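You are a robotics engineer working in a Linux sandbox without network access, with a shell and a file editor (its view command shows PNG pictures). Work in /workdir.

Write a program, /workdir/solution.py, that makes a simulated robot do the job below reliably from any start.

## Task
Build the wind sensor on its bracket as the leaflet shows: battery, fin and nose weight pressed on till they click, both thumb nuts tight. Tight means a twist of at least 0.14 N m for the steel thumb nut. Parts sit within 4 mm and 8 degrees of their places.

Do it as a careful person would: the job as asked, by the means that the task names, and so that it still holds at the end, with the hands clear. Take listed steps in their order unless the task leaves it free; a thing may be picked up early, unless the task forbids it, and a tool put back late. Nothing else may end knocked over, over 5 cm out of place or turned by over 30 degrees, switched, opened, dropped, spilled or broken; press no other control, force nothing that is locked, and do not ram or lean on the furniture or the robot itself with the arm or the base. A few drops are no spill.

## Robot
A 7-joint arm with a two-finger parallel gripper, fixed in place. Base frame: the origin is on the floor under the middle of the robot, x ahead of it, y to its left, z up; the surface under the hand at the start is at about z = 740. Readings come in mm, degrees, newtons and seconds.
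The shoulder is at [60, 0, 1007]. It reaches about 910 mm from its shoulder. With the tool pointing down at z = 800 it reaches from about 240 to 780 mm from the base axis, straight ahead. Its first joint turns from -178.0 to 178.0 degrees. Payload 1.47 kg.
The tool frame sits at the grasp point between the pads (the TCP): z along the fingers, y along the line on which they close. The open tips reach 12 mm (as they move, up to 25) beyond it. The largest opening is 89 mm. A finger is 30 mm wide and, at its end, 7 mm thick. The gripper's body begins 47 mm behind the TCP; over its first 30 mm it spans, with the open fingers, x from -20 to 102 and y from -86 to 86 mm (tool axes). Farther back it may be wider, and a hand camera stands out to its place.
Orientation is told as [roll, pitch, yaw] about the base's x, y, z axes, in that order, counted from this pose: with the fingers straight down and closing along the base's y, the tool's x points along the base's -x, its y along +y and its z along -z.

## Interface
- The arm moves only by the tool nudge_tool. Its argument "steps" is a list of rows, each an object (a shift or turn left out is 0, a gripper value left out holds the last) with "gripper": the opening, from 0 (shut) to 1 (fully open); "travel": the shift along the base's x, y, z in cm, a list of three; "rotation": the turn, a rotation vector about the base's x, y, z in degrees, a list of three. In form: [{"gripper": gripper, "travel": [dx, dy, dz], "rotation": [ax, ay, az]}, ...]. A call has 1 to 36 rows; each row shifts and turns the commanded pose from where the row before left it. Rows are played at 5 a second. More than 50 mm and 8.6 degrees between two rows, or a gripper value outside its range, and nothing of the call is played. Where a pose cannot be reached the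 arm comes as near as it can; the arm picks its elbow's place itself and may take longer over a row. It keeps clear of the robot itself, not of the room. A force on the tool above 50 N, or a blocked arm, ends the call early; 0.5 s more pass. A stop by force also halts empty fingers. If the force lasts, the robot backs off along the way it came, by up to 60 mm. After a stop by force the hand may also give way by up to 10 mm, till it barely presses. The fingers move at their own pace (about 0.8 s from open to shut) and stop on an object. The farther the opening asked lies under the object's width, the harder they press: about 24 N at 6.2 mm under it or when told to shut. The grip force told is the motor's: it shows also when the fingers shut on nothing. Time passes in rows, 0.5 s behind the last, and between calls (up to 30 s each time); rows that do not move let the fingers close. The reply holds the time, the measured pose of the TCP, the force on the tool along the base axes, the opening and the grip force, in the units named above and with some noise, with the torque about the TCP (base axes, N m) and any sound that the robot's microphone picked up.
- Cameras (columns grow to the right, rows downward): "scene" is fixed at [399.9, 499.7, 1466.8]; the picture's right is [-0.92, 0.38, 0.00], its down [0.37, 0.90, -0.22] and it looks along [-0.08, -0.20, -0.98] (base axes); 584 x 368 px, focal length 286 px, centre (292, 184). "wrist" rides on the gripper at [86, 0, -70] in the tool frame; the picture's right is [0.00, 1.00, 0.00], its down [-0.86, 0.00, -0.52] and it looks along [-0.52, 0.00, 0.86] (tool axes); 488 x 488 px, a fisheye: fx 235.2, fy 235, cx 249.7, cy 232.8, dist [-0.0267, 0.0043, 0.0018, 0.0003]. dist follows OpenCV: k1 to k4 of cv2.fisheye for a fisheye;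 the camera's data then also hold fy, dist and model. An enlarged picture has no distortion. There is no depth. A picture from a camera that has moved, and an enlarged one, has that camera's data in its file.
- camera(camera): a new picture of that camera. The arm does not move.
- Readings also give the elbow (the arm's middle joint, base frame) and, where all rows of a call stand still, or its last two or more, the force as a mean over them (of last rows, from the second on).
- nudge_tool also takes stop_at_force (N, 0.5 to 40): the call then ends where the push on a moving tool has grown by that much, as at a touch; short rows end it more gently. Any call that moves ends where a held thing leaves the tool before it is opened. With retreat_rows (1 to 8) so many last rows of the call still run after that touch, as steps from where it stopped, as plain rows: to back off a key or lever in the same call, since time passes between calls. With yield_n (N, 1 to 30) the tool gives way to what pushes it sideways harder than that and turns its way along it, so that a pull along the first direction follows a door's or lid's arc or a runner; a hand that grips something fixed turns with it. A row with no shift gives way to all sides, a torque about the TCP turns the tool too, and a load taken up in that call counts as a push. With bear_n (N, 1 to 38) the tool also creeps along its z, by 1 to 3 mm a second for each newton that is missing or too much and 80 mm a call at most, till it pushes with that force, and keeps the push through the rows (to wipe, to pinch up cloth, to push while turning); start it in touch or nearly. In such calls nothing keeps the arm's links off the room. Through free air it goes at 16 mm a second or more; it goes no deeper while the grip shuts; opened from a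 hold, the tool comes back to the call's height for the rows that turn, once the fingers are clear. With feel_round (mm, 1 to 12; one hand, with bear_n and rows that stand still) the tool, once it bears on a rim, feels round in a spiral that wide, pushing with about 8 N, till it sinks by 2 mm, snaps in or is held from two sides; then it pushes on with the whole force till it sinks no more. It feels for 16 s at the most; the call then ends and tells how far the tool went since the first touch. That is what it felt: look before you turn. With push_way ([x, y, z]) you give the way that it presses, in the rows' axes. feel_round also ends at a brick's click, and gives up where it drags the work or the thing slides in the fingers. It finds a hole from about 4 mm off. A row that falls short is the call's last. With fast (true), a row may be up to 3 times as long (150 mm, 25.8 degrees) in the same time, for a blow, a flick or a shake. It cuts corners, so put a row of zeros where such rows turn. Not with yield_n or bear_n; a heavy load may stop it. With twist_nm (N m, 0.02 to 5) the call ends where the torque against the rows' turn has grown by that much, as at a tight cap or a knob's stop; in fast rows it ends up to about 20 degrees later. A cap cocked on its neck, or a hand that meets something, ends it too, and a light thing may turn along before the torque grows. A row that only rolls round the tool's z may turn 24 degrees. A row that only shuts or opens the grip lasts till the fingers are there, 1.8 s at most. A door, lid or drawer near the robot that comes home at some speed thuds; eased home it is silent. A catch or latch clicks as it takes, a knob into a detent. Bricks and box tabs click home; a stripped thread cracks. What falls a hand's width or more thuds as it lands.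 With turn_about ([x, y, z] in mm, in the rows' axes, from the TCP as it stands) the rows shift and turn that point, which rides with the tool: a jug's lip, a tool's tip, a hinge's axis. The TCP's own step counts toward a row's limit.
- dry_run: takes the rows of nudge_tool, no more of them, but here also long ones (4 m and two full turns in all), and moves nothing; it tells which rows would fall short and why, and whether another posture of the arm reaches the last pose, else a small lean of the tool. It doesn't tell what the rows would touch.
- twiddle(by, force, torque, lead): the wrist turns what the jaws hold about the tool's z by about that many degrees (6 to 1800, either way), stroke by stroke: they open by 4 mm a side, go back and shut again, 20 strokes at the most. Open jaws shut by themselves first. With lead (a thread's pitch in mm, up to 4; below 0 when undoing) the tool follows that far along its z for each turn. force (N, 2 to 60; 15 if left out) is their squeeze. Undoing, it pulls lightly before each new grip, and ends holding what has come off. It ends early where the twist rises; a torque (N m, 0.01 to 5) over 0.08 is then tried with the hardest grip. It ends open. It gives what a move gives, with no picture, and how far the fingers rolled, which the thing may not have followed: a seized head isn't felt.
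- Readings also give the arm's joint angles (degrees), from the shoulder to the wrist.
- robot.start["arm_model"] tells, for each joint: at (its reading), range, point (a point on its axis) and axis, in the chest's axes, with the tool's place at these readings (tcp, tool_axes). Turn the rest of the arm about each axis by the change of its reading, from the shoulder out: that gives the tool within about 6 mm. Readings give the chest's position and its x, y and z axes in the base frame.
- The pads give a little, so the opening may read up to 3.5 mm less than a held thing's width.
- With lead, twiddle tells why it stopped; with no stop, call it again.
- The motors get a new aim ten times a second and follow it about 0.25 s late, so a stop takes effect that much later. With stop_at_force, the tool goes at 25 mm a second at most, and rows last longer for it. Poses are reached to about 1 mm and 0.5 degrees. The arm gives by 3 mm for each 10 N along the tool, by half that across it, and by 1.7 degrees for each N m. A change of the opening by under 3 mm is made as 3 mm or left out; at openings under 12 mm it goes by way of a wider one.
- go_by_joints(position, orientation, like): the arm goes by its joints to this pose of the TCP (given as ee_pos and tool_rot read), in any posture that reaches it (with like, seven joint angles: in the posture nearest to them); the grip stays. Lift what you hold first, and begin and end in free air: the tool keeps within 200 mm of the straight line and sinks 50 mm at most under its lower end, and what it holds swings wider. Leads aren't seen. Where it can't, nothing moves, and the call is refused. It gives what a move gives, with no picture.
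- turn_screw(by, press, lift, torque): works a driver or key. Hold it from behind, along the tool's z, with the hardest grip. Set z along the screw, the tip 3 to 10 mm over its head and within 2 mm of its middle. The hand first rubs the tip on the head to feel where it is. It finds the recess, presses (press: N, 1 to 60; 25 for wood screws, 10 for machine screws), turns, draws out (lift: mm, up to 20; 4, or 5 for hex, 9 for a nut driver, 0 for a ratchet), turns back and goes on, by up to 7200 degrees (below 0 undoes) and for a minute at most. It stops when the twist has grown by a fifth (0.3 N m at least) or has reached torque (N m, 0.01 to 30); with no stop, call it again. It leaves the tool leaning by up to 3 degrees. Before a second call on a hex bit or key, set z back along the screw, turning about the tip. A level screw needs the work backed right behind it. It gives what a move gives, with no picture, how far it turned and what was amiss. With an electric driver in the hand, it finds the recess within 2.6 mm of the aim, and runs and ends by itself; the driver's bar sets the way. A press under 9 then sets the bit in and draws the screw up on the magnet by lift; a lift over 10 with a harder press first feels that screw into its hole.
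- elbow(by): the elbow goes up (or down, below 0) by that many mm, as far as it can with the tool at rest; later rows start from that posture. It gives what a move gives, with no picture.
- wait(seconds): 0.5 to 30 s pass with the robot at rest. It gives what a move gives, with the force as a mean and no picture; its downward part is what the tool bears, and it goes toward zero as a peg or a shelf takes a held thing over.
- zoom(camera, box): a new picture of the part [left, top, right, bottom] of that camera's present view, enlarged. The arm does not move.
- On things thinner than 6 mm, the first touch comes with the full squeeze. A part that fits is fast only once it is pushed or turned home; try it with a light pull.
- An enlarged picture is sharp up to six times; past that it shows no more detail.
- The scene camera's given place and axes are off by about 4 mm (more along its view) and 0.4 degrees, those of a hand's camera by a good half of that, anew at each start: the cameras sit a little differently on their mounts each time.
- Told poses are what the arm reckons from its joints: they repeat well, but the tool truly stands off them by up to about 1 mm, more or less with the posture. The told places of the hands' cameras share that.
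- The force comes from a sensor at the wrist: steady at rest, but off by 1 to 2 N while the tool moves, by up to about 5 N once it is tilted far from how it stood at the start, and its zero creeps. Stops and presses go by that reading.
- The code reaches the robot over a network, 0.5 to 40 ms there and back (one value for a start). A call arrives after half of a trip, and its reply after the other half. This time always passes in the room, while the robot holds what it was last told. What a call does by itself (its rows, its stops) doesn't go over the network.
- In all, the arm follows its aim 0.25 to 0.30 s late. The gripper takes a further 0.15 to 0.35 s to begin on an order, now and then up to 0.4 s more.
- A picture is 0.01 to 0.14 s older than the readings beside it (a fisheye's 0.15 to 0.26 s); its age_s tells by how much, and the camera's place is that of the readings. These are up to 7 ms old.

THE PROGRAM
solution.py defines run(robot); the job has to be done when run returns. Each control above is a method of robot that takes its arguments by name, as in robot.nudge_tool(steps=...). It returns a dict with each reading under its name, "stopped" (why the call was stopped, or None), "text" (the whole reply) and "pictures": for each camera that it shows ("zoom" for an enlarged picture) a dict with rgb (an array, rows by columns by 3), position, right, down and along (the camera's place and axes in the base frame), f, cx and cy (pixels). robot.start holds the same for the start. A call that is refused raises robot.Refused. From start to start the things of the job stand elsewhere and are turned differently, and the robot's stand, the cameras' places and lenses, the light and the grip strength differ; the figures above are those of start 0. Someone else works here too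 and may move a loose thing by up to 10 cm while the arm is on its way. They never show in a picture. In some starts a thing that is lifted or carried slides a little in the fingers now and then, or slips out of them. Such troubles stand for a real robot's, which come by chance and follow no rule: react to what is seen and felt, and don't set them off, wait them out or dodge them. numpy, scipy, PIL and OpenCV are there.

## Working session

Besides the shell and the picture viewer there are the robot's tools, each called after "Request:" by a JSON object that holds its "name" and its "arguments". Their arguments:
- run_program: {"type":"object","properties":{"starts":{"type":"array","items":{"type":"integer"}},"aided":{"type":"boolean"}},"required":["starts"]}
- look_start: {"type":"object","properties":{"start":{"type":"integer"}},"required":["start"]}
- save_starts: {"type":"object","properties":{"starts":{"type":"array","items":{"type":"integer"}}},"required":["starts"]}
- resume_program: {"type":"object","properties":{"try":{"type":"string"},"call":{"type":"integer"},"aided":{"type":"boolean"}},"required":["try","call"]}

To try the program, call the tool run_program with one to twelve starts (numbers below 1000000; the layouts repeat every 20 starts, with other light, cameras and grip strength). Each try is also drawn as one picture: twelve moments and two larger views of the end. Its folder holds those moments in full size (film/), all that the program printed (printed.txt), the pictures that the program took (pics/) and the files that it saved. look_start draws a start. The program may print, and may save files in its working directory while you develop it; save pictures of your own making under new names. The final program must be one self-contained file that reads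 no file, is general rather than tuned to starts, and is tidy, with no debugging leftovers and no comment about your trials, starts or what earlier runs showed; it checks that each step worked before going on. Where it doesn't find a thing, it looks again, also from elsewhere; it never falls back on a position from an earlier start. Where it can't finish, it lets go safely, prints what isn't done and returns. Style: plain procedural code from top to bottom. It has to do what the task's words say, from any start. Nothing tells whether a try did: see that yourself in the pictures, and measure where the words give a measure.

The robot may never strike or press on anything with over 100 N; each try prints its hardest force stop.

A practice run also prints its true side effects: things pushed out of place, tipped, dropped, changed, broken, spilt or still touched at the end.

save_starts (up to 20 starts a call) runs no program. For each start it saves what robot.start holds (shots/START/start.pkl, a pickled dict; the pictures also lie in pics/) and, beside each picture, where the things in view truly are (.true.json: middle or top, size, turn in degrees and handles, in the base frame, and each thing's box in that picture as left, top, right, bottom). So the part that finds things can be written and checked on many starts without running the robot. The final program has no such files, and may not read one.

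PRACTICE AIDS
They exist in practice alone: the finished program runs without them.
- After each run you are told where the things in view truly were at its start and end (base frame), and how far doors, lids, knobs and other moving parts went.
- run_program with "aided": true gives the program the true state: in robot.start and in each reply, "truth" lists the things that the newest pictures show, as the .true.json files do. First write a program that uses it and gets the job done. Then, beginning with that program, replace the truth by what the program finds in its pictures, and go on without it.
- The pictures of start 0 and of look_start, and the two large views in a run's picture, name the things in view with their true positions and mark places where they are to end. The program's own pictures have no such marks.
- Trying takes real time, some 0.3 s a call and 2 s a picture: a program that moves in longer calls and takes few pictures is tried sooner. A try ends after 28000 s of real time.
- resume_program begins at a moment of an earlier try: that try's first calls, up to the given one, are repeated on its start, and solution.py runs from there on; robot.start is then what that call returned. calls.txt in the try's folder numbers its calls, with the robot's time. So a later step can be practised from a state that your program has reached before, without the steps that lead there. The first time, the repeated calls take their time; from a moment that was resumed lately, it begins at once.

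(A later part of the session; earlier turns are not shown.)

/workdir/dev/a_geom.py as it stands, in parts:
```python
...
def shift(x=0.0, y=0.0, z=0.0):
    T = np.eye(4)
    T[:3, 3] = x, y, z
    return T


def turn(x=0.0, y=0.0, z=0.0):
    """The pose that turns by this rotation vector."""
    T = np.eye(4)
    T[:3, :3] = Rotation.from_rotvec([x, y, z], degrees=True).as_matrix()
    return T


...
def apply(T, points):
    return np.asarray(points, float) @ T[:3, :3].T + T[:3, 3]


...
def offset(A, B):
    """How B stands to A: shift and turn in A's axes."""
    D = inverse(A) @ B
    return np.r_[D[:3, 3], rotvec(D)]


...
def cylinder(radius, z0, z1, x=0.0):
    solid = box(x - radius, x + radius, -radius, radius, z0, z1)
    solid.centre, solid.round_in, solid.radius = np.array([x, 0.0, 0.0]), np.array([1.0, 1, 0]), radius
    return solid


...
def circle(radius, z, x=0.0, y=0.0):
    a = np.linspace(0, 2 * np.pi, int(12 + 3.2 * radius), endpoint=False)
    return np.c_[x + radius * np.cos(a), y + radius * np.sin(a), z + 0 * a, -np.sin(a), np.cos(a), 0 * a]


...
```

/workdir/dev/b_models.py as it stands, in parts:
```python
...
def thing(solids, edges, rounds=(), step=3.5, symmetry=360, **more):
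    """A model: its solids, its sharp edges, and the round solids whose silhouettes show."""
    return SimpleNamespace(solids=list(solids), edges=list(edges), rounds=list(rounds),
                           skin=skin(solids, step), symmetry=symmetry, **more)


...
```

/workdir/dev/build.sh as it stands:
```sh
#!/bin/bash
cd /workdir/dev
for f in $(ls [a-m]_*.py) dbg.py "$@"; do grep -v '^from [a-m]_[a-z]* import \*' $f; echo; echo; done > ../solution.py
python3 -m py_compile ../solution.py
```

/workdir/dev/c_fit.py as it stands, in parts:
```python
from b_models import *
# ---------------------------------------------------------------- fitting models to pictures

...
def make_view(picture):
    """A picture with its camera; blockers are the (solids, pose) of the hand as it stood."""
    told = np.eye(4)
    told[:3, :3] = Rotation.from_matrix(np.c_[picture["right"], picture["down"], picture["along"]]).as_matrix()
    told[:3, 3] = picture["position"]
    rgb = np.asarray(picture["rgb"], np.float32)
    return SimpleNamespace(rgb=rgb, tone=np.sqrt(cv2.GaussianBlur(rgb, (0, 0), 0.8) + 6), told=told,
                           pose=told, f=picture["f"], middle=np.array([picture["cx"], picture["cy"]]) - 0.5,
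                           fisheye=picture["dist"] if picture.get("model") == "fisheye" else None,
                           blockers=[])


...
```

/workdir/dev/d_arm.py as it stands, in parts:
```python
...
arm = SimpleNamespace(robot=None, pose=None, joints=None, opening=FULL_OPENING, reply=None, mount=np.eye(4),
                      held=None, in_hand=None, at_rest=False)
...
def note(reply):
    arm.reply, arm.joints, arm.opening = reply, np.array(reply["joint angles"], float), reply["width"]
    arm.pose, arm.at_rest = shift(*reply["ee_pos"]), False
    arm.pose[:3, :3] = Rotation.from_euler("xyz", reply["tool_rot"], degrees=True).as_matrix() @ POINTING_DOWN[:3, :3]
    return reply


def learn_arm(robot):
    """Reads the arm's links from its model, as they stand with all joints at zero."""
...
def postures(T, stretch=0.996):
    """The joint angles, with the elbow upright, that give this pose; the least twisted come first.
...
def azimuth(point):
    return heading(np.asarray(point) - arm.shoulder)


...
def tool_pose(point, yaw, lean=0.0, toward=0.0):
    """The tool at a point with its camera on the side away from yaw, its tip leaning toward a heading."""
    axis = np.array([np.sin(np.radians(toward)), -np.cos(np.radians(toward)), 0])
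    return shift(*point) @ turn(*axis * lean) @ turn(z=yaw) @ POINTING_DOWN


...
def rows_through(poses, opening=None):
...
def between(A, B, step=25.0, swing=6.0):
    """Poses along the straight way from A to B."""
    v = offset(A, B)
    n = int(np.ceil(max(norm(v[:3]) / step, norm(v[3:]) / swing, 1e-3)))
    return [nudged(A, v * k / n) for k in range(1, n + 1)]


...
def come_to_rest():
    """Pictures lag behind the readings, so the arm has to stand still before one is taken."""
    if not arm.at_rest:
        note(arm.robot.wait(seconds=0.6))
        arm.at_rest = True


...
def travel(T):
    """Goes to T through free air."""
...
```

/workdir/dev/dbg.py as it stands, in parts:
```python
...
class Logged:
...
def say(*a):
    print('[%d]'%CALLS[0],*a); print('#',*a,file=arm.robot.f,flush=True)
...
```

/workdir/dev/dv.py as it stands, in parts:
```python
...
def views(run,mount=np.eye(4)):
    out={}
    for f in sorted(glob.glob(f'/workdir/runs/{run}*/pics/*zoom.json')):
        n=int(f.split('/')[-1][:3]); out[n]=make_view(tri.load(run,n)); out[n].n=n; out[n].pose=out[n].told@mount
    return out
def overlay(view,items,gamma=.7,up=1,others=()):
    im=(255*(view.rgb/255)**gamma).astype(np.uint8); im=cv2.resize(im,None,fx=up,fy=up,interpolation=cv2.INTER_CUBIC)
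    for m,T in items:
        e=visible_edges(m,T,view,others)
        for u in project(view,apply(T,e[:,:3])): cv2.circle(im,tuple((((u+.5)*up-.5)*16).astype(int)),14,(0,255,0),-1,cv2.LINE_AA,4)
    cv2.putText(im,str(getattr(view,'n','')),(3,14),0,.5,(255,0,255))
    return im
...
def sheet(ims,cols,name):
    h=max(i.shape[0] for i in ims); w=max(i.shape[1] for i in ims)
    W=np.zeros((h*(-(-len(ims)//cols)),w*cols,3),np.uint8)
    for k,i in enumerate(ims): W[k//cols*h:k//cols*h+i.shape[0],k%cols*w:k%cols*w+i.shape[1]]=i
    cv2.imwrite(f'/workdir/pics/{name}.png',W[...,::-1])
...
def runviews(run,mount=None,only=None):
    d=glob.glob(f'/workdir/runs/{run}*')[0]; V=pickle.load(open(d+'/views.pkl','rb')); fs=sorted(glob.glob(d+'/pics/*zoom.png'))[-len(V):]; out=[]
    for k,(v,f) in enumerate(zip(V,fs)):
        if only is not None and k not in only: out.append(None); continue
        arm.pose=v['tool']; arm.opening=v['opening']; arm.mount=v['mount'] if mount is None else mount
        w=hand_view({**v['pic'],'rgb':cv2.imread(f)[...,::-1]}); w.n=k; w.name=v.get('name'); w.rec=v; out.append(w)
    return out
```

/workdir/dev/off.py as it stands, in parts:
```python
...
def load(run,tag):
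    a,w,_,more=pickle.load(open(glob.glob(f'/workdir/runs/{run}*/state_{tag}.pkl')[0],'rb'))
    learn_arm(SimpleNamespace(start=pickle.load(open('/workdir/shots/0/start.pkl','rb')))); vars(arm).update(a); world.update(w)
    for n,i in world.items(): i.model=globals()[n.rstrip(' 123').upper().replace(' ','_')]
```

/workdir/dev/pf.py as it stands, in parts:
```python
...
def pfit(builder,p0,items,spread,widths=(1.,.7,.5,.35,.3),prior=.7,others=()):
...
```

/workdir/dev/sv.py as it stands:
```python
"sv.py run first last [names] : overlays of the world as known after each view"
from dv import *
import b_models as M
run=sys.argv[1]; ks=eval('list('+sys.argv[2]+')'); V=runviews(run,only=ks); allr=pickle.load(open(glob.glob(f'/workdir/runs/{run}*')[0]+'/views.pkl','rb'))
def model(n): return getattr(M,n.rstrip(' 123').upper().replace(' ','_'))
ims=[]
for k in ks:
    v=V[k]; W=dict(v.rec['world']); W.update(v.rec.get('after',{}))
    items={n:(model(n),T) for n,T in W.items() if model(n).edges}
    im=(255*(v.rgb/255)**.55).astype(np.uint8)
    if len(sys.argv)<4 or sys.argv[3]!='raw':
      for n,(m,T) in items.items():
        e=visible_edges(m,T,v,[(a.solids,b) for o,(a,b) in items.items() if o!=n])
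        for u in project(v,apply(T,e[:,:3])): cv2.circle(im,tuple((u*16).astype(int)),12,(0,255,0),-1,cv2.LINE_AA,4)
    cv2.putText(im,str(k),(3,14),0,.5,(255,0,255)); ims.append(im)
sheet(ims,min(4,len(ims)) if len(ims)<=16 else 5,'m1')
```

Request:
{"name": "resume_program", "arguments": {"try": "023_start0", "call": 395, "aided": true}}

```text
start 0: the program ran to its end; ended at 851 s after 62 calls; force stops 0; side effects: none; picture: runs/024_start0/film.png
truly, at the start (base frame, mm): bearing middle [510.0, 454.0, 751.0], turned 117.0 degrees; bearing middle [226.0, 513.0, 751.0], turned 125.0 degrees; rotor hub middle [455.0, 277.0, 754.0], turned -60.0 degrees; wind cup middle [151.0, 577.0, 748.0], turned 162.0 degrees; wind cup middle [407.0, 495.0, 748.0], turned 66.0 degrees; wind cup middle [621.0, 453.0, 748.0], turned -95.0 degrees; vane arm middle [658.0, 277.0, 754.0], turned -69.0 degrees; tail fin middle [776.0, 158.0, 787.0], turned -53.0 degrees; nose weight middle [857.0, 192.0, 751.0], turned 146.0 degrees; sensor battery middle [540.0, 229.0, 756.0], turned 139.0 degrees; steel thumb nut middle [287.0, 284.0, 748.0], turned -112.0 degrees; steel thumb nut middle [340.0, 366.0, 748.0], turned 37.0 degrees; cup stand middle [289.0, 571.0, 752.0], turned -45.0 degrees
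truly, at the end (base frame, mm): bearing middle [615.0, 262.0, 831.0], turned 87.0 degrees; rotor hub middle [446.0, 432.0, 822.0], turned 74.0 degrees; wind cup middle [428.0, 481.0, 826.0], turned 104.0 degrees; wind cup middle [497.0, 423.0, 826.0], turned -16.0 degrees; wind cup middle [413.0, 391.0, 827.0], turned -135.0 degrees; vane arm middle [636.0, 237.0, 856.0], turned -50.0 degrees; tail fin middle [731.0, 140.0, 751.0], turned -148.0 degrees; nose weight middle [582.0, 302.0, 865.0], turned 119.0 degrees; sensor battery middle [530.0, 347.0, 798.0], turned -45.0 degrees; steel thumb nut middle [445.0, 431.0, 845.0], turned -72.0 degrees; steel thumb nut middle [615.0, 262.0, 879.0], turned 91.0 degrees; fin stand middle [772.0, 163.0, 748.0], turned -53.0 degrees; leaflet middle [709.0, 602.0, 873.0], turned -40.0 degrees
0] [ 0.18 -0.05  0.01  0.    0.   -0.  ] support 0.46 0.0
[406] measure nose [1] [ 0.03  0.01  0.2  -0.9   0.44  0.  ] support 0.69 0.0
[410] measure nose [2] [ 0.09 -0.03 -0.08  0.31  0.71 -0.  ] support 0.76 0.0
[411] measure vane [3] [-0.1   0.98  0.2   0.27  0.1   0.15] support 0.92 0.0
[411] checkpoint nh
[412] [ 0.02  0.13 14.86  0.17 -0.1  -0.09]
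[413] [-0.11  0.17  0.24  0.17 -0.1  -0.09] [-1.1, 0.2, -0.1] None
[414] 8 [ 1.03 -1.34 -2.97 -0.3  -0.09 -0.02] [-2.2, 0.5, 7.1] None
[415] 14 [ 1.59 -3.48 -4.15 -0.64 -0.09  0.11] [-3.4, 0.3, 13.5] None
[416] 20 [ 2.   -5.14 -6.42 -1.05 -0.16  0.18] [-3.6, 1.2, 18.7] snap
[418] measure nose [4] [-0.    0.51  0.1  -0.11  1.41  0.  ] support 0.66 0.0
[422] measure nose [5] [-0.83  0.93  0.88 -0.43 -0.17 -0.  ] support 0.74 0.0
[423] measure vane [6] [ 2.52  1.41 -0.33  2.79 -1.74  0.07] support 0.26 0.0
[423] [ 3.05 -1.92 -5.42  1.7   0.23  0.14]
[424] truth nose weight [ 68.3    3.83 122.69] yaw 164.5 tilt 2 [852.0, 875.0]
[425] truth vane arm [153.1   -2.57 117.69] yaw -3.5 tilt 2 [840.0, 876.0]
[425] checkpoint nose
[425] 2.8644296604346193 1.6 [[ 0.99 -0.    0.14  3.17]
 [-0.   -1.   -0.    0.  ]
 [ 0.14  0.   -0.99 36.8 ]
 [ 0.    0.    0.    1.  ]]
[430] measure fin [7] [ 0.11  0.05  0.01  0.    0.   -0.07] support 0.98 0.0
[436] measure fin [8] [ 0.35  0.07  0.35 -0.37  0.64  0.1 ] support 0.99 0.0
[441] measure fin [9] [ 0.17 -0.02  0.3   0.   -0.04 -0.  ] support 0.96 0.0
[442] measure vane [10] [ 0.4  -0.23 -0.06  0.03  0.19 -0.77] support 0.30 0.0
[442] checkpoint fh
[443] [ 0.28  0.59 15.56 -0.09  0.13  0.  ]
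[444] [-0.41 -0.41  0.86 -0.19  0.13 -0.01] [-0.1, 0.2, 0.0] None
[445] 8 [ -0.05   0.71 -10.68   0.2    0.13   0.15] [-2.4, 0.2, 7.3] None
[446] 14 [  0.11   2.37 -11.04   0.5    0.03   0.2 ] [-3.4, 0.0, 14.0] None
[447] 20 [  0.28   3.28 -12.06   0.79   0.14   0.34] [-4.7, 0.3, 19.5] None
[448] 26 [  0.22   4.74 -12.31   0.99   0.14   0.47] [-6.1, 0.6, 25.4] None
[450] measure fin [11] [ 0.15  0.    0.25  0.04 -0.11  0.06] support 0.96 0.0
[454] measure fin [12] [ 0.29  3.71  0.05  2.89  0.45 -1.37] support 0.46 0.0
[455] measure vane [13] [-0.47  1.53  2.1   2.56 -1.7  -1.39] support 0.28 0.0
[455] [  0.89   9.76 -17.76   1.33   2.23   0.47]
[456] truth tail fin [288.14  -5.87  10.69] yaw -103.5 tilt 90 [740.0, 762.0]
[456] truth fin stand [301.26  39.27   7.69] yaw -8.5 tilt 0 [740.0, 757.0]
[457] truth vane arm [152.39  -3.27 115.69] yaw -5.5 tilt 0 [842.0, 871.0]
[457] checkpoint fin
```

```bash
cd /workdir/dev; python3 sv.py 024 'range(0,14)'
```

```text
(no output)
```

View /workdir/pics/m1.png

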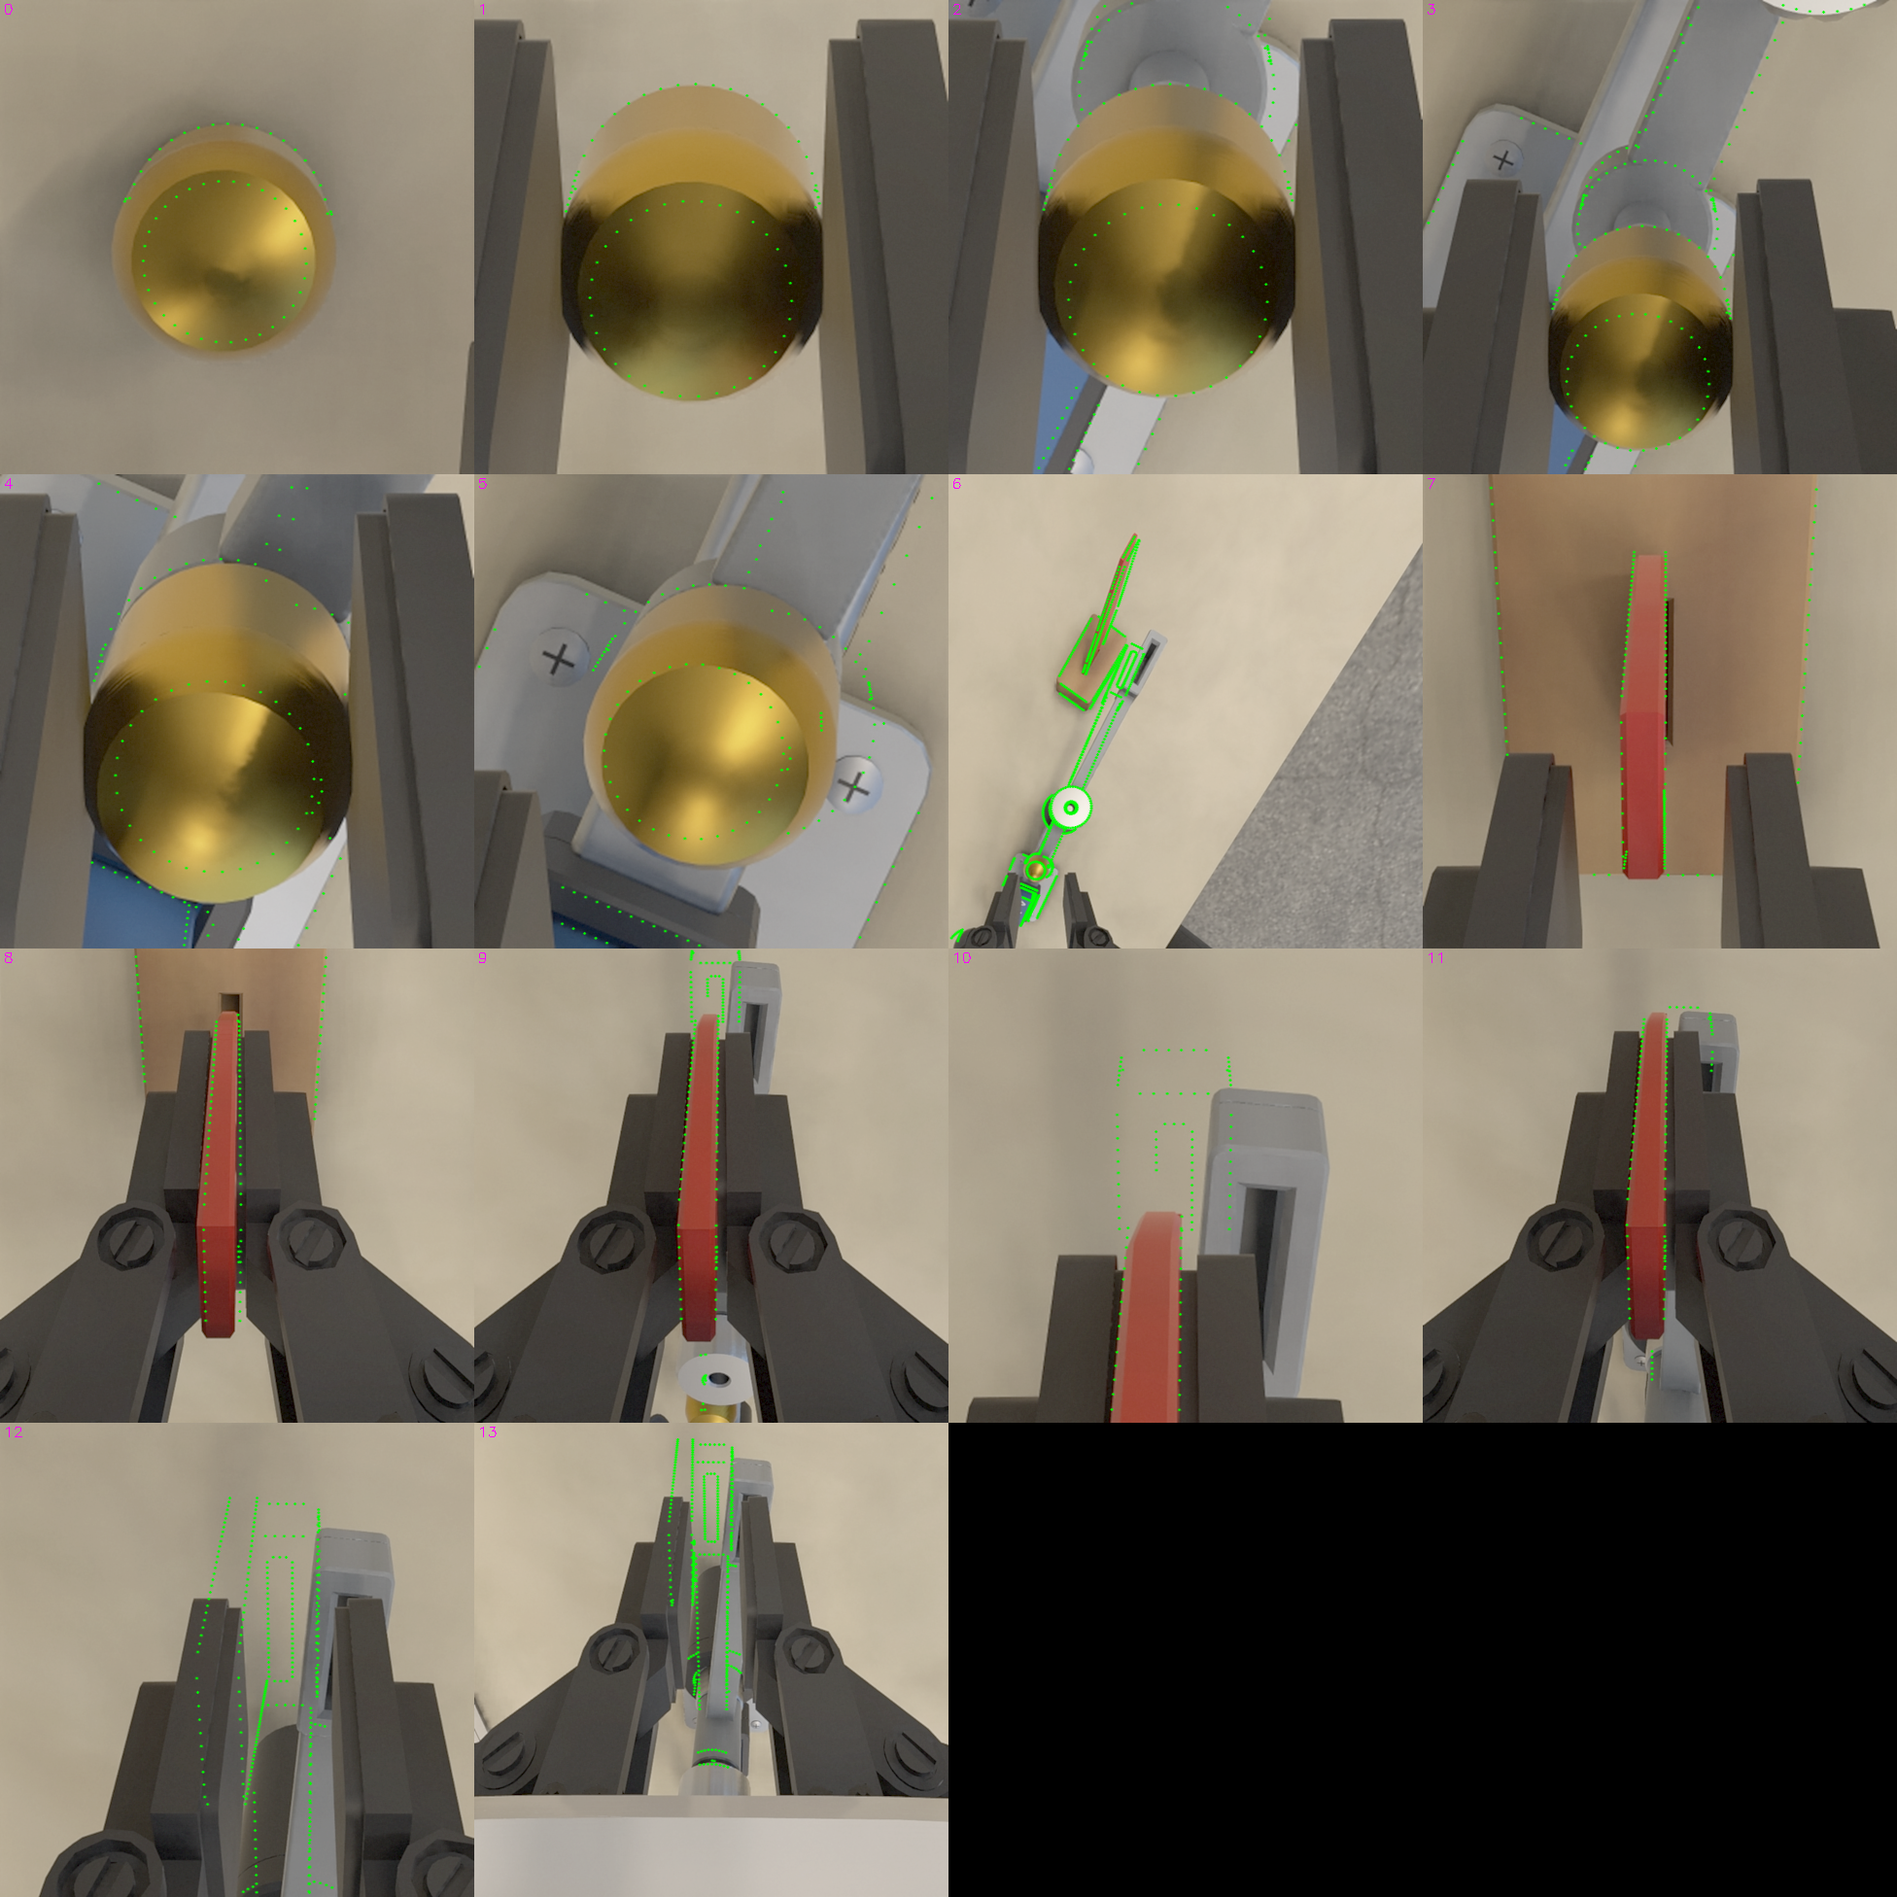

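```bash
cd /workdir
cd dev; cat > t17.py <<'E'
from pf import *
V=runviews('024',only=[0,1,2,4,5]); allr=pickle.load(open(glob.glob('/workdir/runs/024*')[0]+'/views.pkl','rb'))
def B(p):
    m=thing([cylinder(p.r-.3,0,p.za),cylinder(p.rb-.2,p.za,p.zb-.2)],[circle(p.r0,0.2),circle(p.r,p.za),circle(p.rb,p.zb)],[cylinder(p.r,0,p.za)]); return m
items=[(allr[k+1]['world']['nose'] if k in(0,5) else allr[k]['world']['nose'],V[k]) for k in V]
best=None
for za in (8,10,12,14):
  for zb in (17,19,21):
    print(za,zb,end=' '); m,P=pfit(B,dict(r0=9.9,r=10,za=za,rb=8.3,zb=zb),items,[1,1,.3,.3,.3,0],widths=(2,1.5,1,.7,.5,.3),prior=1)
sheet([overlay(v,[(m,T)],gamma=.5) for T,(_,v) in zip(P,items)],3,'m1')
E
python3 t17.py
```

```text
Traceback (most recent call last):
  File "/workdir/dev/t17.py", line 5, in <module>
    items=[(allr[k+1]['world']['nose'] if k in(0,5) else allr[k]['world']['nose'],V[k]) for k in V]
                                                         ~~~~^^^
TypeError: list indices must be integers or slices, not types.SimpleNamespace
```

```bash
cd /workdir/dev; sed -n '/def runviews/,$p' dv.py; sed -i 's/^V=runviews(.024.,only=\[0,1,2,4,5\])/V=runviews("024",only=[0,1,2,4,5]); V={k:V[k] for k in (0,1,2,4,5)}/' t17.py; python3 t17.py
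```

```text
def runviews(run,mount=None,only=None):
    d=glob.glob(f'/workdir/runs/{run}*')[0]; V=pickle.load(open(d+'/views.pkl','rb')); fs=sorted(glob.glob(d+'/pics/*zoom.png'))[-len(V):]; out=[]
    for k,(v,f) in enumerate(zip(V,fs)):
        if only is not None and k not in only: out.append(None); continue
        arm.pose=v['tool']; arm.opening=v['opening']; arm.mount=v['mount'] if mount is None else mount
        w=hand_view({**v['pic'],'rgb':cv2.imread(f)[...,::-1]}); w.n=k; w.name=v.get('name'); w.rec=v; out.append(w)
    return out
8 17 sup 0.53 r0=9.54, r=10.59, za=6.01, rb=10.00, zb=17.18
8 19 sup 0.50 r0=10.01, r=10.93, za=6.03, rb=7.97, zb=20.70
8 21 sup 0.51 r0=9.92, r=10.86, za=6.73, rb=7.93, zb=21.38
10 17 sup 0.58 r0=10.37, r=10.32, za=13.58, rb=9.64, zb=15.46
10 19 sup 0.64 r0=10.37, r=10.41, za=13.08, rb=8.13, zb=18.37
10 21 sup 0.48 r0=9.92, r=11.10, za=8.05, rb=7.90, zb=21.76
12 17 sup 0.63 r0=10.34, r=10.39, za=13.23, rb=8.12, zb=18.48
12 19 sup 0.64 r0=10.26, r=10.34, za=13.65, rb=8.10, zb=18.81
12 21 sup 0.67 r0=10.11, r=10.34, za=14.15, rb=8.05, zb=19.38
14 17 sup 0.63 r0=10.60, r=10.13, za=15.85, rb=10.13, zb=15.85
14 19 sup 0.64 r0=10.16, r=10.32, za=14.13, rb=8.06, zb=19.27
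14 21 sup 0.62 r0=9.98, r=10.28, za=14.73, rb=8.02, zb=19.93
```

```bash
cd /workdir/dev; cat > t17.py <<'E'
from pf import *
V=runviews("024",only=[0,1,2,4,5]); V={k:V[k] for k in (0,1,2,4,5)}; allr=pickle.load(open(glob.glob('/workdir/runs/024*')[0]+'/views.pkl','rb'))
for v in V.values(): v.blockers=[]
def B(p):
    m=thing([cylinder(p.r-.3,0,p.za),cylinder(p.rb-.2,p.za,p.zb-.2)],[circle(p.r0,0.2),circle(p.r,p.za),circle(p.rb,p.zb)],[cylinder(p.r,0,p.za)]); return m
items=[(allr[k+1]['world']['nose'] if k in(0,5) else allr[k]['world']['nose'],V[k]) for k in V]
for za,zb in ((15,20),(16,21),(14,19.5)):
    m,P=pfit(B,dict(r0=9.9,r=10,za=za,rb=8.,zb=zb),items,[1,1,1.5,1,1,0],widths=(1.5,1,.7,.5,.3,.3),prior=.5)
    print([offset(a[0],b) for a,b in zip(items,P)])
sheet([overlay(v,[(m,T)],gamma=.5) for T,(_,v) in zip(P,items)],3,'m1')
E
python3 t17.py; grep -h -A12 nose /workdir/shots/0/pics/000_scene.true.json | head -60 | tr -d '\n ' | cut -c1-500
```

```text
sup 0.70 r0=10.37, r=10.13, za=15.12, rb=7.97, zb=20.13
[array([ 0.59,  0.38, -1.31, -0.3 ,  0.51, -0.  ]), array([ 0.53,  0.59, -0.59,  1.09, -0.55, -0.  ]), array([ 0.67,  0.49, -0.54,  1.75, -1.57, -0.01]), array([ 0.53,  0.87,  2.09,  0.51,  2.02, -0.01]), array([-0.11,  0.15,  2.95,  0.29,  2.55, -0.  ])]
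sup 0.73 r0=10.25, r=10.04, za=16.16, rb=7.90, zb=21.22
[array([ 0.29,  0.26, -1.5 , -0.5 ,  0.73, -0.  ]), array([ 0.33,  0.6 , -0.9 ,  1.54, -0.61,  0.  ]), array([ 0.74,  0.42, -1.07,  1.87, -2.18, -0.01]), array([-0.35,  0.52,  2.25,  0.35,  3.33,  0.  ]), array([-0.22,  0.11,  2.82,  0.48,  2.06, -0.  ])]
sup 0.70 r0=10.40, r=10.16, za=14.61, rb=8.00, zb=19.58
[array([ 0.74,  0.47, -1.14, -0.23,  0.38, -0.  ]), array([ 0.54,  0.59, -0.43,  0.87, -0.24,  0.  ]), array([ 0.62,  0.5 , -0.35,  1.6 , -1.12, -0.01]), array([ 0.73,  1.01,  2.16,  0.63,  1.92, -0.01]), array([-0.06,  0.16,  3.05,  0.15,  2.79, -0.  ])]
{"time_s":0.0,"things":[{"name":"bearing","centre":[510.0,454.0,751.0],"size":[22.0,22.0,22.0],"yaw":117.0,"tilt":0,"foot_top_z":[740.0,762.0],"box":[237,245,247,255]},{"name":"bearing","centre":[226.0,513.0,751.0],"size":[22.0,22.0,22.0],"yaw":125.0,"tilt":0,"foot_top_z":[740.0,762.0],"box":[353,222,363,232]},{"name":"rotorhub","centre":[455.0,277.0,754.0],"size":[56.0,56.0,28.0],"yaw":-60.0,"tilt":0,"foot_top_z":[740.0,768.0],"box":[227,166,250,188]},{"name":"windcup","centre":[151.0,577.0,748
```

View /workdir/pics/m1.png

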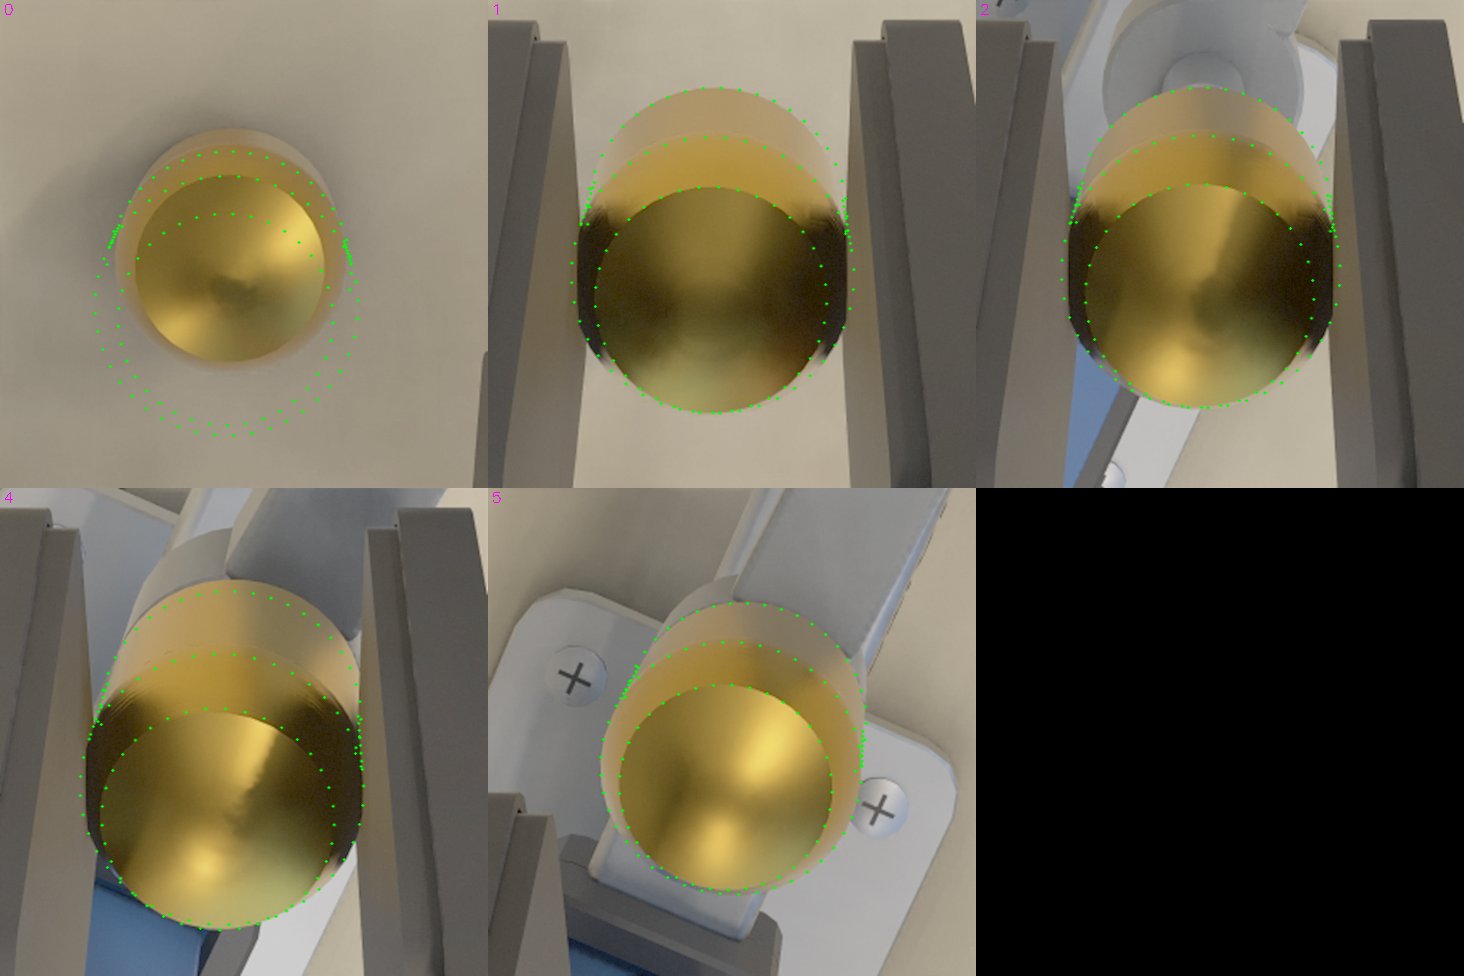

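```bash
cd /workdir/dev; ls ../shots | tr '\n' ' '; cat > t18.py <<'E'
from dv import *
ims=[]
for s in range(20):
    d=pickle.load(open(f'/workdir/shots/{s}/start.pkl','rb')); p=d['pictures']['scene']; im=np.ascontiguousarray(p['rgb']).copy()
    cv2.putText(im,str(s),(3,14),0,.5,(255,0,255)); ims.append(cv2.resize(im,None,fx=490/im.shape[1],fy=490/im.shape[1],interpolation=cv2.INTER_AREA)); print(s,np.round(p['position']),np.round(p['along'],2),round(p['f']),im.shape,d['ee_pos'],d['tool_rot'])
sheet(ims,4,'m1')
E
python3 t18.py
```

```text
0 1 10 11 12 13 14 15 16 17 18 19 2 3 4 5 6 7 8 9 0 [ 400.  500. 1467.] [-0.08 -0.2  -0.98] 286 (368, 584, 3) [250.8, 375.3, 1085.3] [0.0, 0.0, 0.0]
1 [  51. -500. 1467.] [ 0.71  0.32 -0.63] 278 (368, 584, 3) [473.3, 246.2, 1113.4] [0.0, 0.0, 0.1]
2 [  50.  499. 1467.] [ 0.26 -0.49 -0.83] 247 (368, 584, 3) [394.0, 70.1, 1043.7] [0.0, -0.1, 0.0]
3 [ 400.  500. 1467.] [-0.38 -0.36 -0.85] 196 (368, 584, 3) [351.2, 365.1, 1138.2] [0.0, 0.0, 0.0]
4 [ 400.  649. 1307.] [-0.42 -0.63 -0.66] 278 (368, 584, 3) [370.8, 117.2, 1045.6] [0.0, -0.1, 0.0]
5 [ 220.  649. 1307.] [ 0.37 -0.54 -0.76] 218 (368, 584, 3) [368.3, 133.3, 1077.2] [0.0, -0.1, 0.1]
6 [  51. -500. 1307.] [ 0.82  0.19 -0.54] 226 (368, 584, 3) [388.5, 46.6, 1112.0] [0.0, 0.0, 0.1]
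7 [ 221.  500. 1307.] [ 0.62 -0.35 -0.7 ] 196 (368, 584, 3) [435.9, 21.5, 1058.8] [0.1, 0.0, 0.1]
8 [ 400. -499. 1467.] [ 0.07  0.76 -0.65] 278 (368, 584, 3) [127.1, 465.7, 1046.7] [0.0, 0.0, 0.0]
9 [ 400.  650. 1467.] [-0.21 -0.33 -0.92] 300 (368, 584, 3) [325.1, 423.5, 1131.7] [0.0, 0.0, 0.0]
10 [ 220. -649. 1467.] [-0.19  0.81 -0.55] 288 (368, 584, 3) [412.5, 209.5, 1065.2] [0.0, 0.0, 0.0]
11 [ 220.  650. 1467.] [-0.15 -0.34 -0.93] 290 (368, 584, 3) [-234.6, 479.7, 1057.7] [0.0, 0.0, -0.1]
12 [ 401. -649. 1307.] [ 0.54  0.5  -0.67] 251 (368, 584, 3) [418.4, 33.3, 1044.9] [0.0, 0.0, 0.0]
13 [ 400.  499. 1467.] [-0.07 -0.59 -0.81] 219 (368, 584, 3) [401.8, -229.7, 1099.3] [-0.1, -0.1, 0.0]
14 [  51.  650. 1467.] [ 0.68 -0.18 -0.71] 238 (368, 584, 3) [379.4, -26.9, 1066.6] [0.0, 0.0, 0.0]
15 [ 400.  649. 1467.] [ 0.34 -0.49 -0.8 ] 256 (368, 584, 3) [400.1, 47.9, 1064.8] [0.2, 0.0, -0.1]
16 [  50.  499. 1307.] [ 0.3  -0.52 -0.8 ] 196 (368, 584, 3) [439.9, 80.1, 1067.9] [0.0, 0.0, 0.0]
17 [ 400.  500. 1307.] [ 0.33 -0.35 -0.88] 196 (368, 584, 3) [376.7, 269.0, 1098.1] [-0.1, 0.0, 0.0]
18 [ 220. -649. 1307.] [ 0.1   0.72 -0.68] 232 (368, 584, 3) [436.0, -154.4, 1119.7] [0.0, 0.0, 0.0]
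19 [ 220. -649. 1467.] [ 0.28  0.47 -0.83] 274 (368, 584, 3) [431.4, -34.3, 1041.5] [0.1, 0.0, 0.0]
```

View /workdir/pics/m1.png

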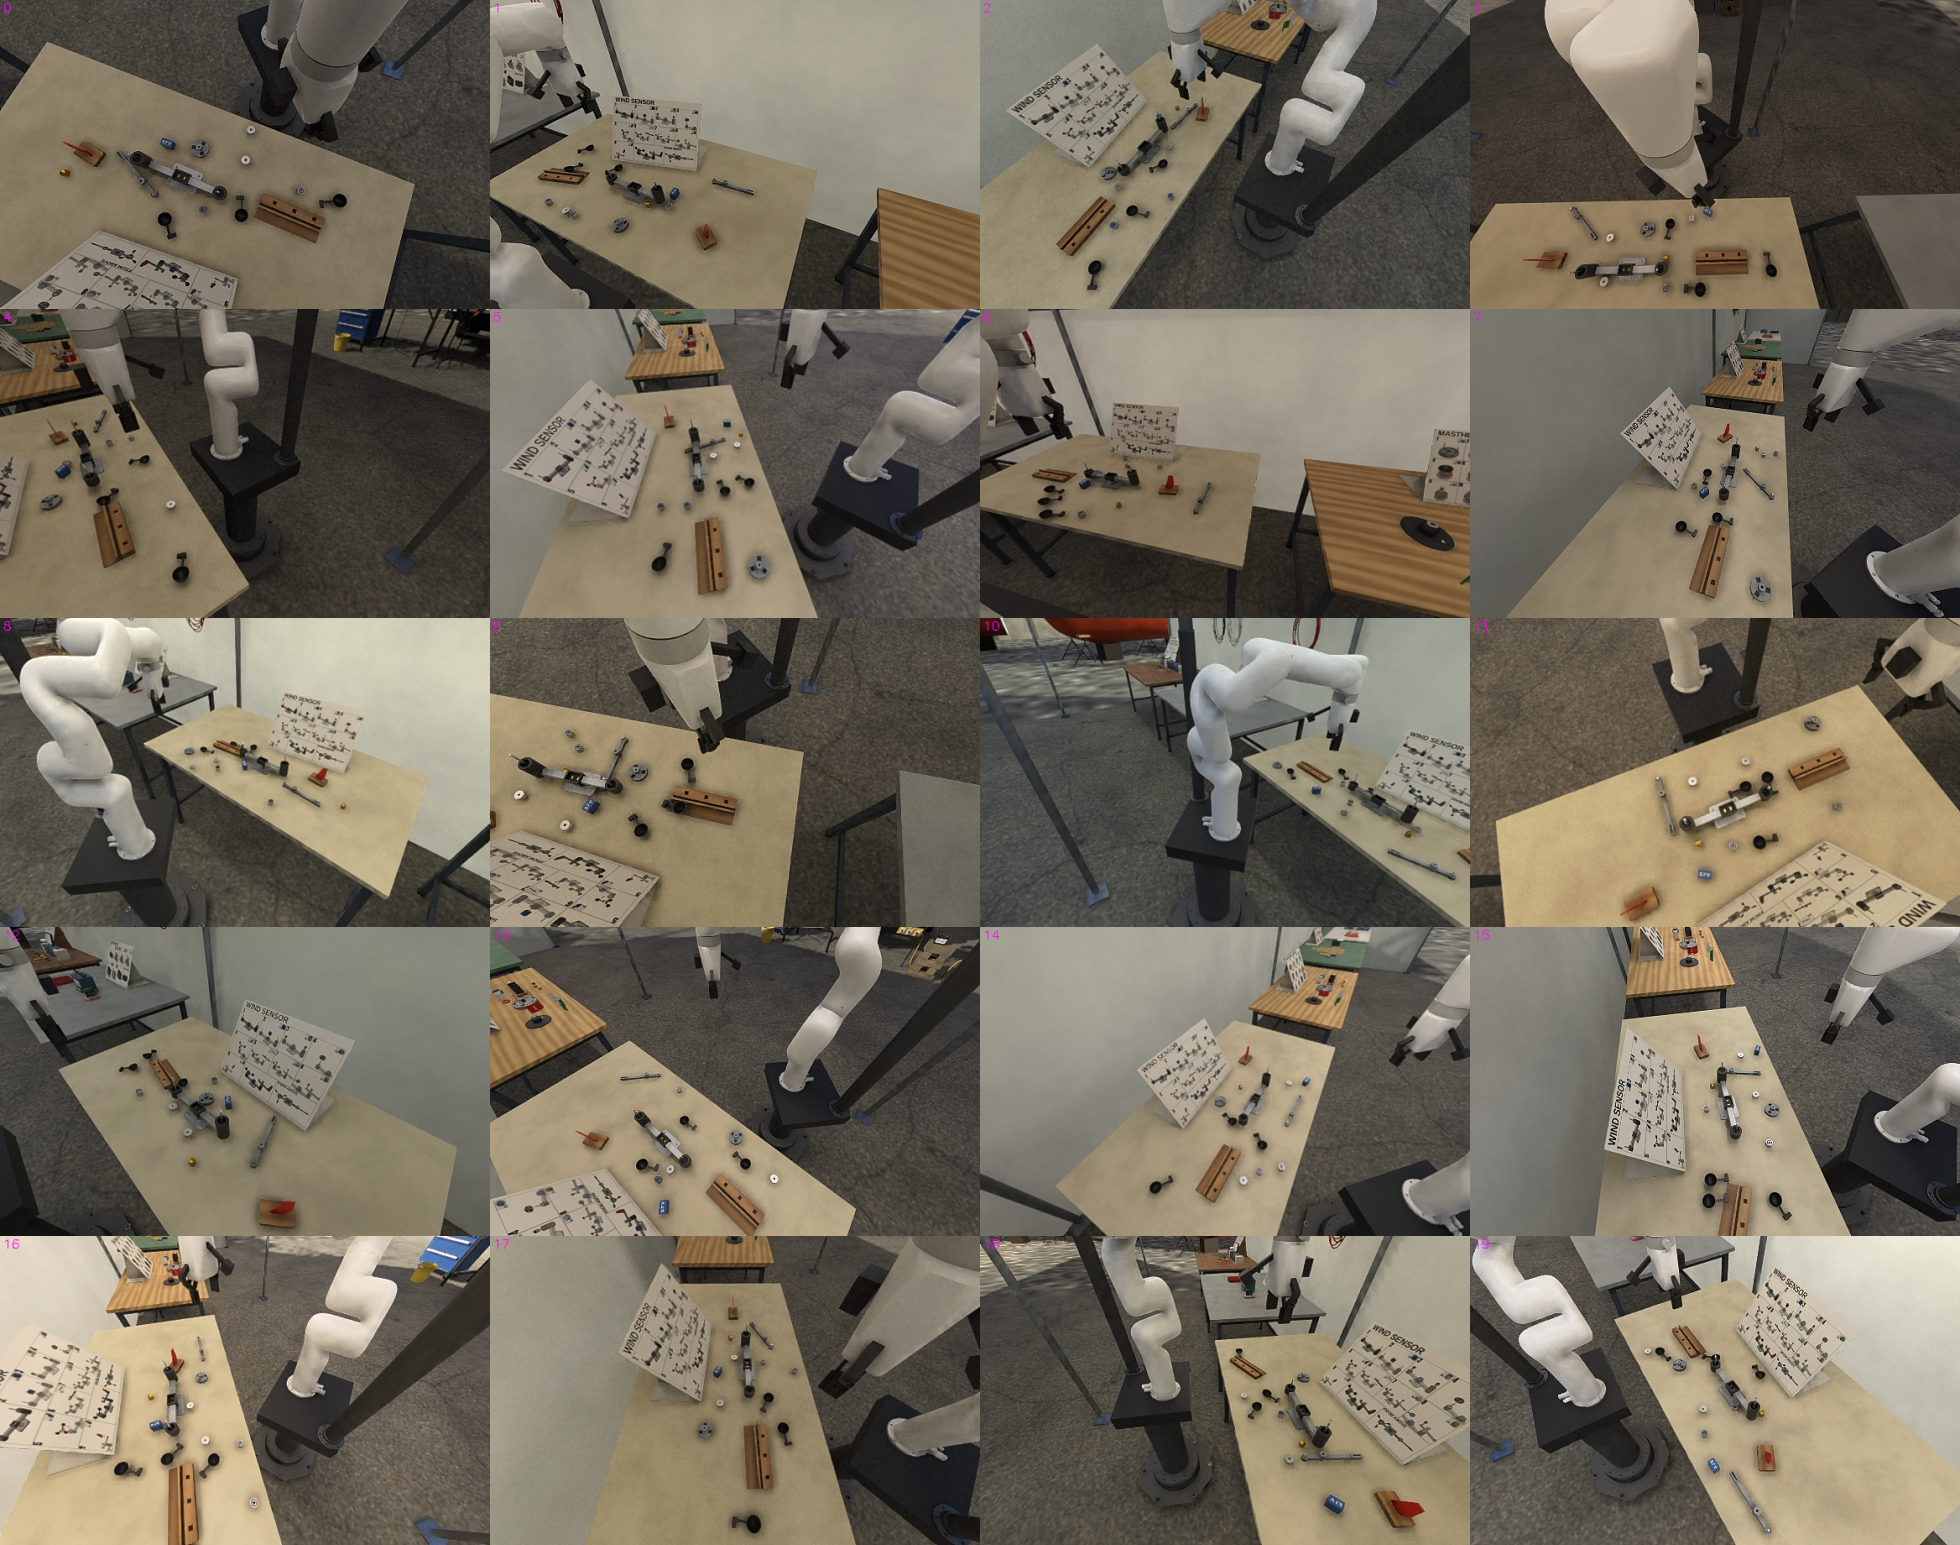

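```bash
cd /workdir; ls runs/024_start0/film | head -30; ls looks* start0 2>/dev/null | head
```

```text
00_597s.png
01_682s.png
02_682s.png
03_743s.png
04_783s.png
05_814s.png
06_814s.png
07_814s.png
08_851s.png
09_851s.png
10_851s.png
11_851s.png
start0:
pics
```

View /workdir/runs/024_start0/film.png

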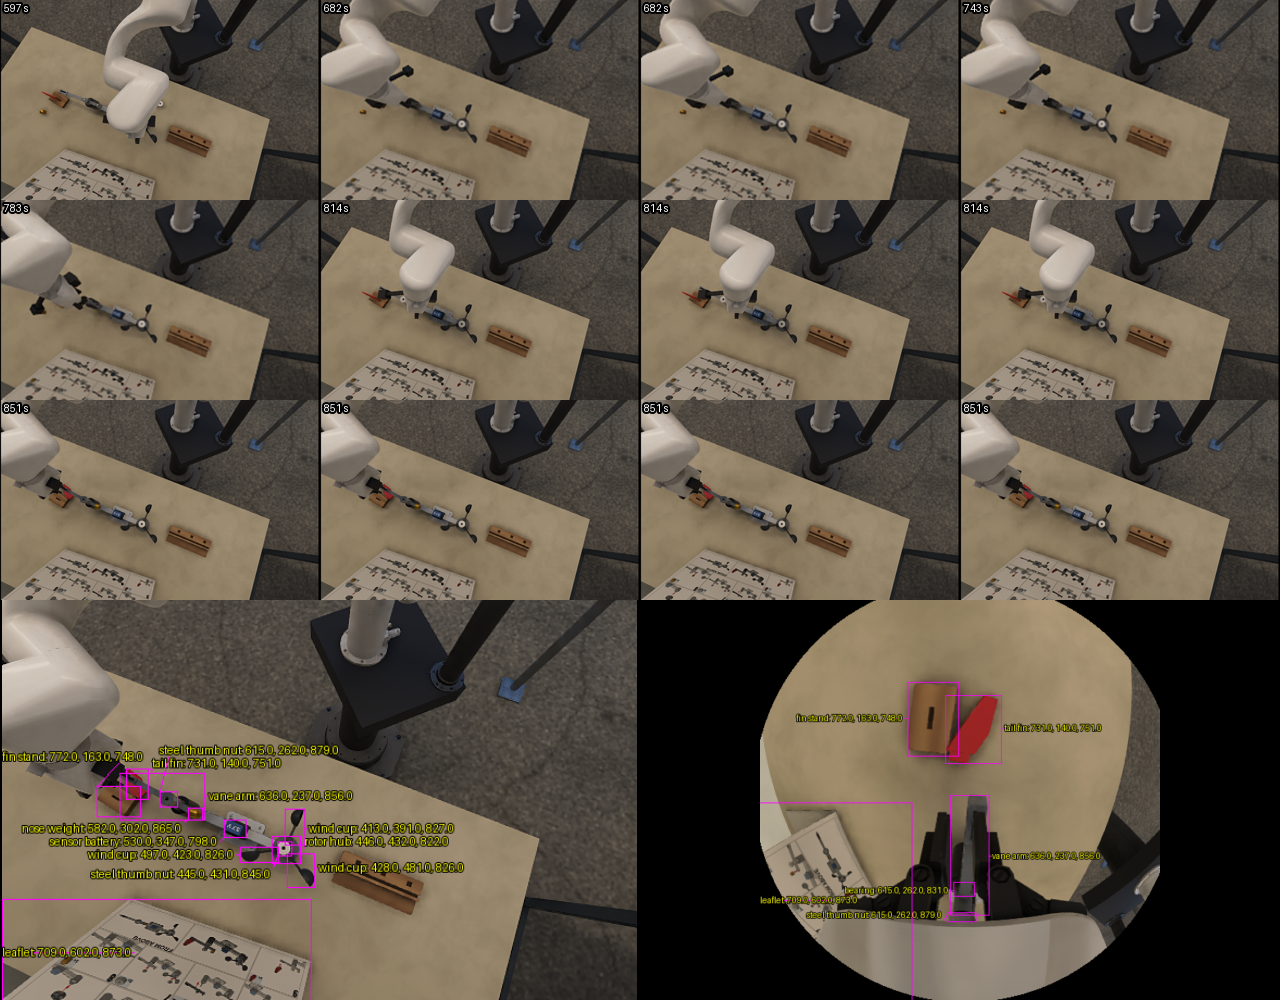

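```bash
cd /workdir/dev; cat > e10.py <<'E'
def run(robot):
    learn_arm(robot); arm.robot=Logged(robot); c=np.array(robot.start['pictures']['scene']['position']); az=azimuth(c); say(c,az)
    for z in (1100,1200,1300):
        T=tool_pose([c[0],c[1],z],az+180,0,0)
        try:
            r=robot.dry_run(steps=rows_through(between(arm.pose,T,60,15))); say(z,r['text'])
        except robot.Refused as e: say('refused',e)
    T=tool_pose(apply(shift(60)@turn(z=az-50),[520,0,1150]),az+40+180,95,az+40); say(postures(T))
    travel(T); come_to_rest(); arm.robot.camera(camera='wrist'); arm.robot.camera(camera='scene')
E
./build.sh e10.py
```

```text
(no output)
```

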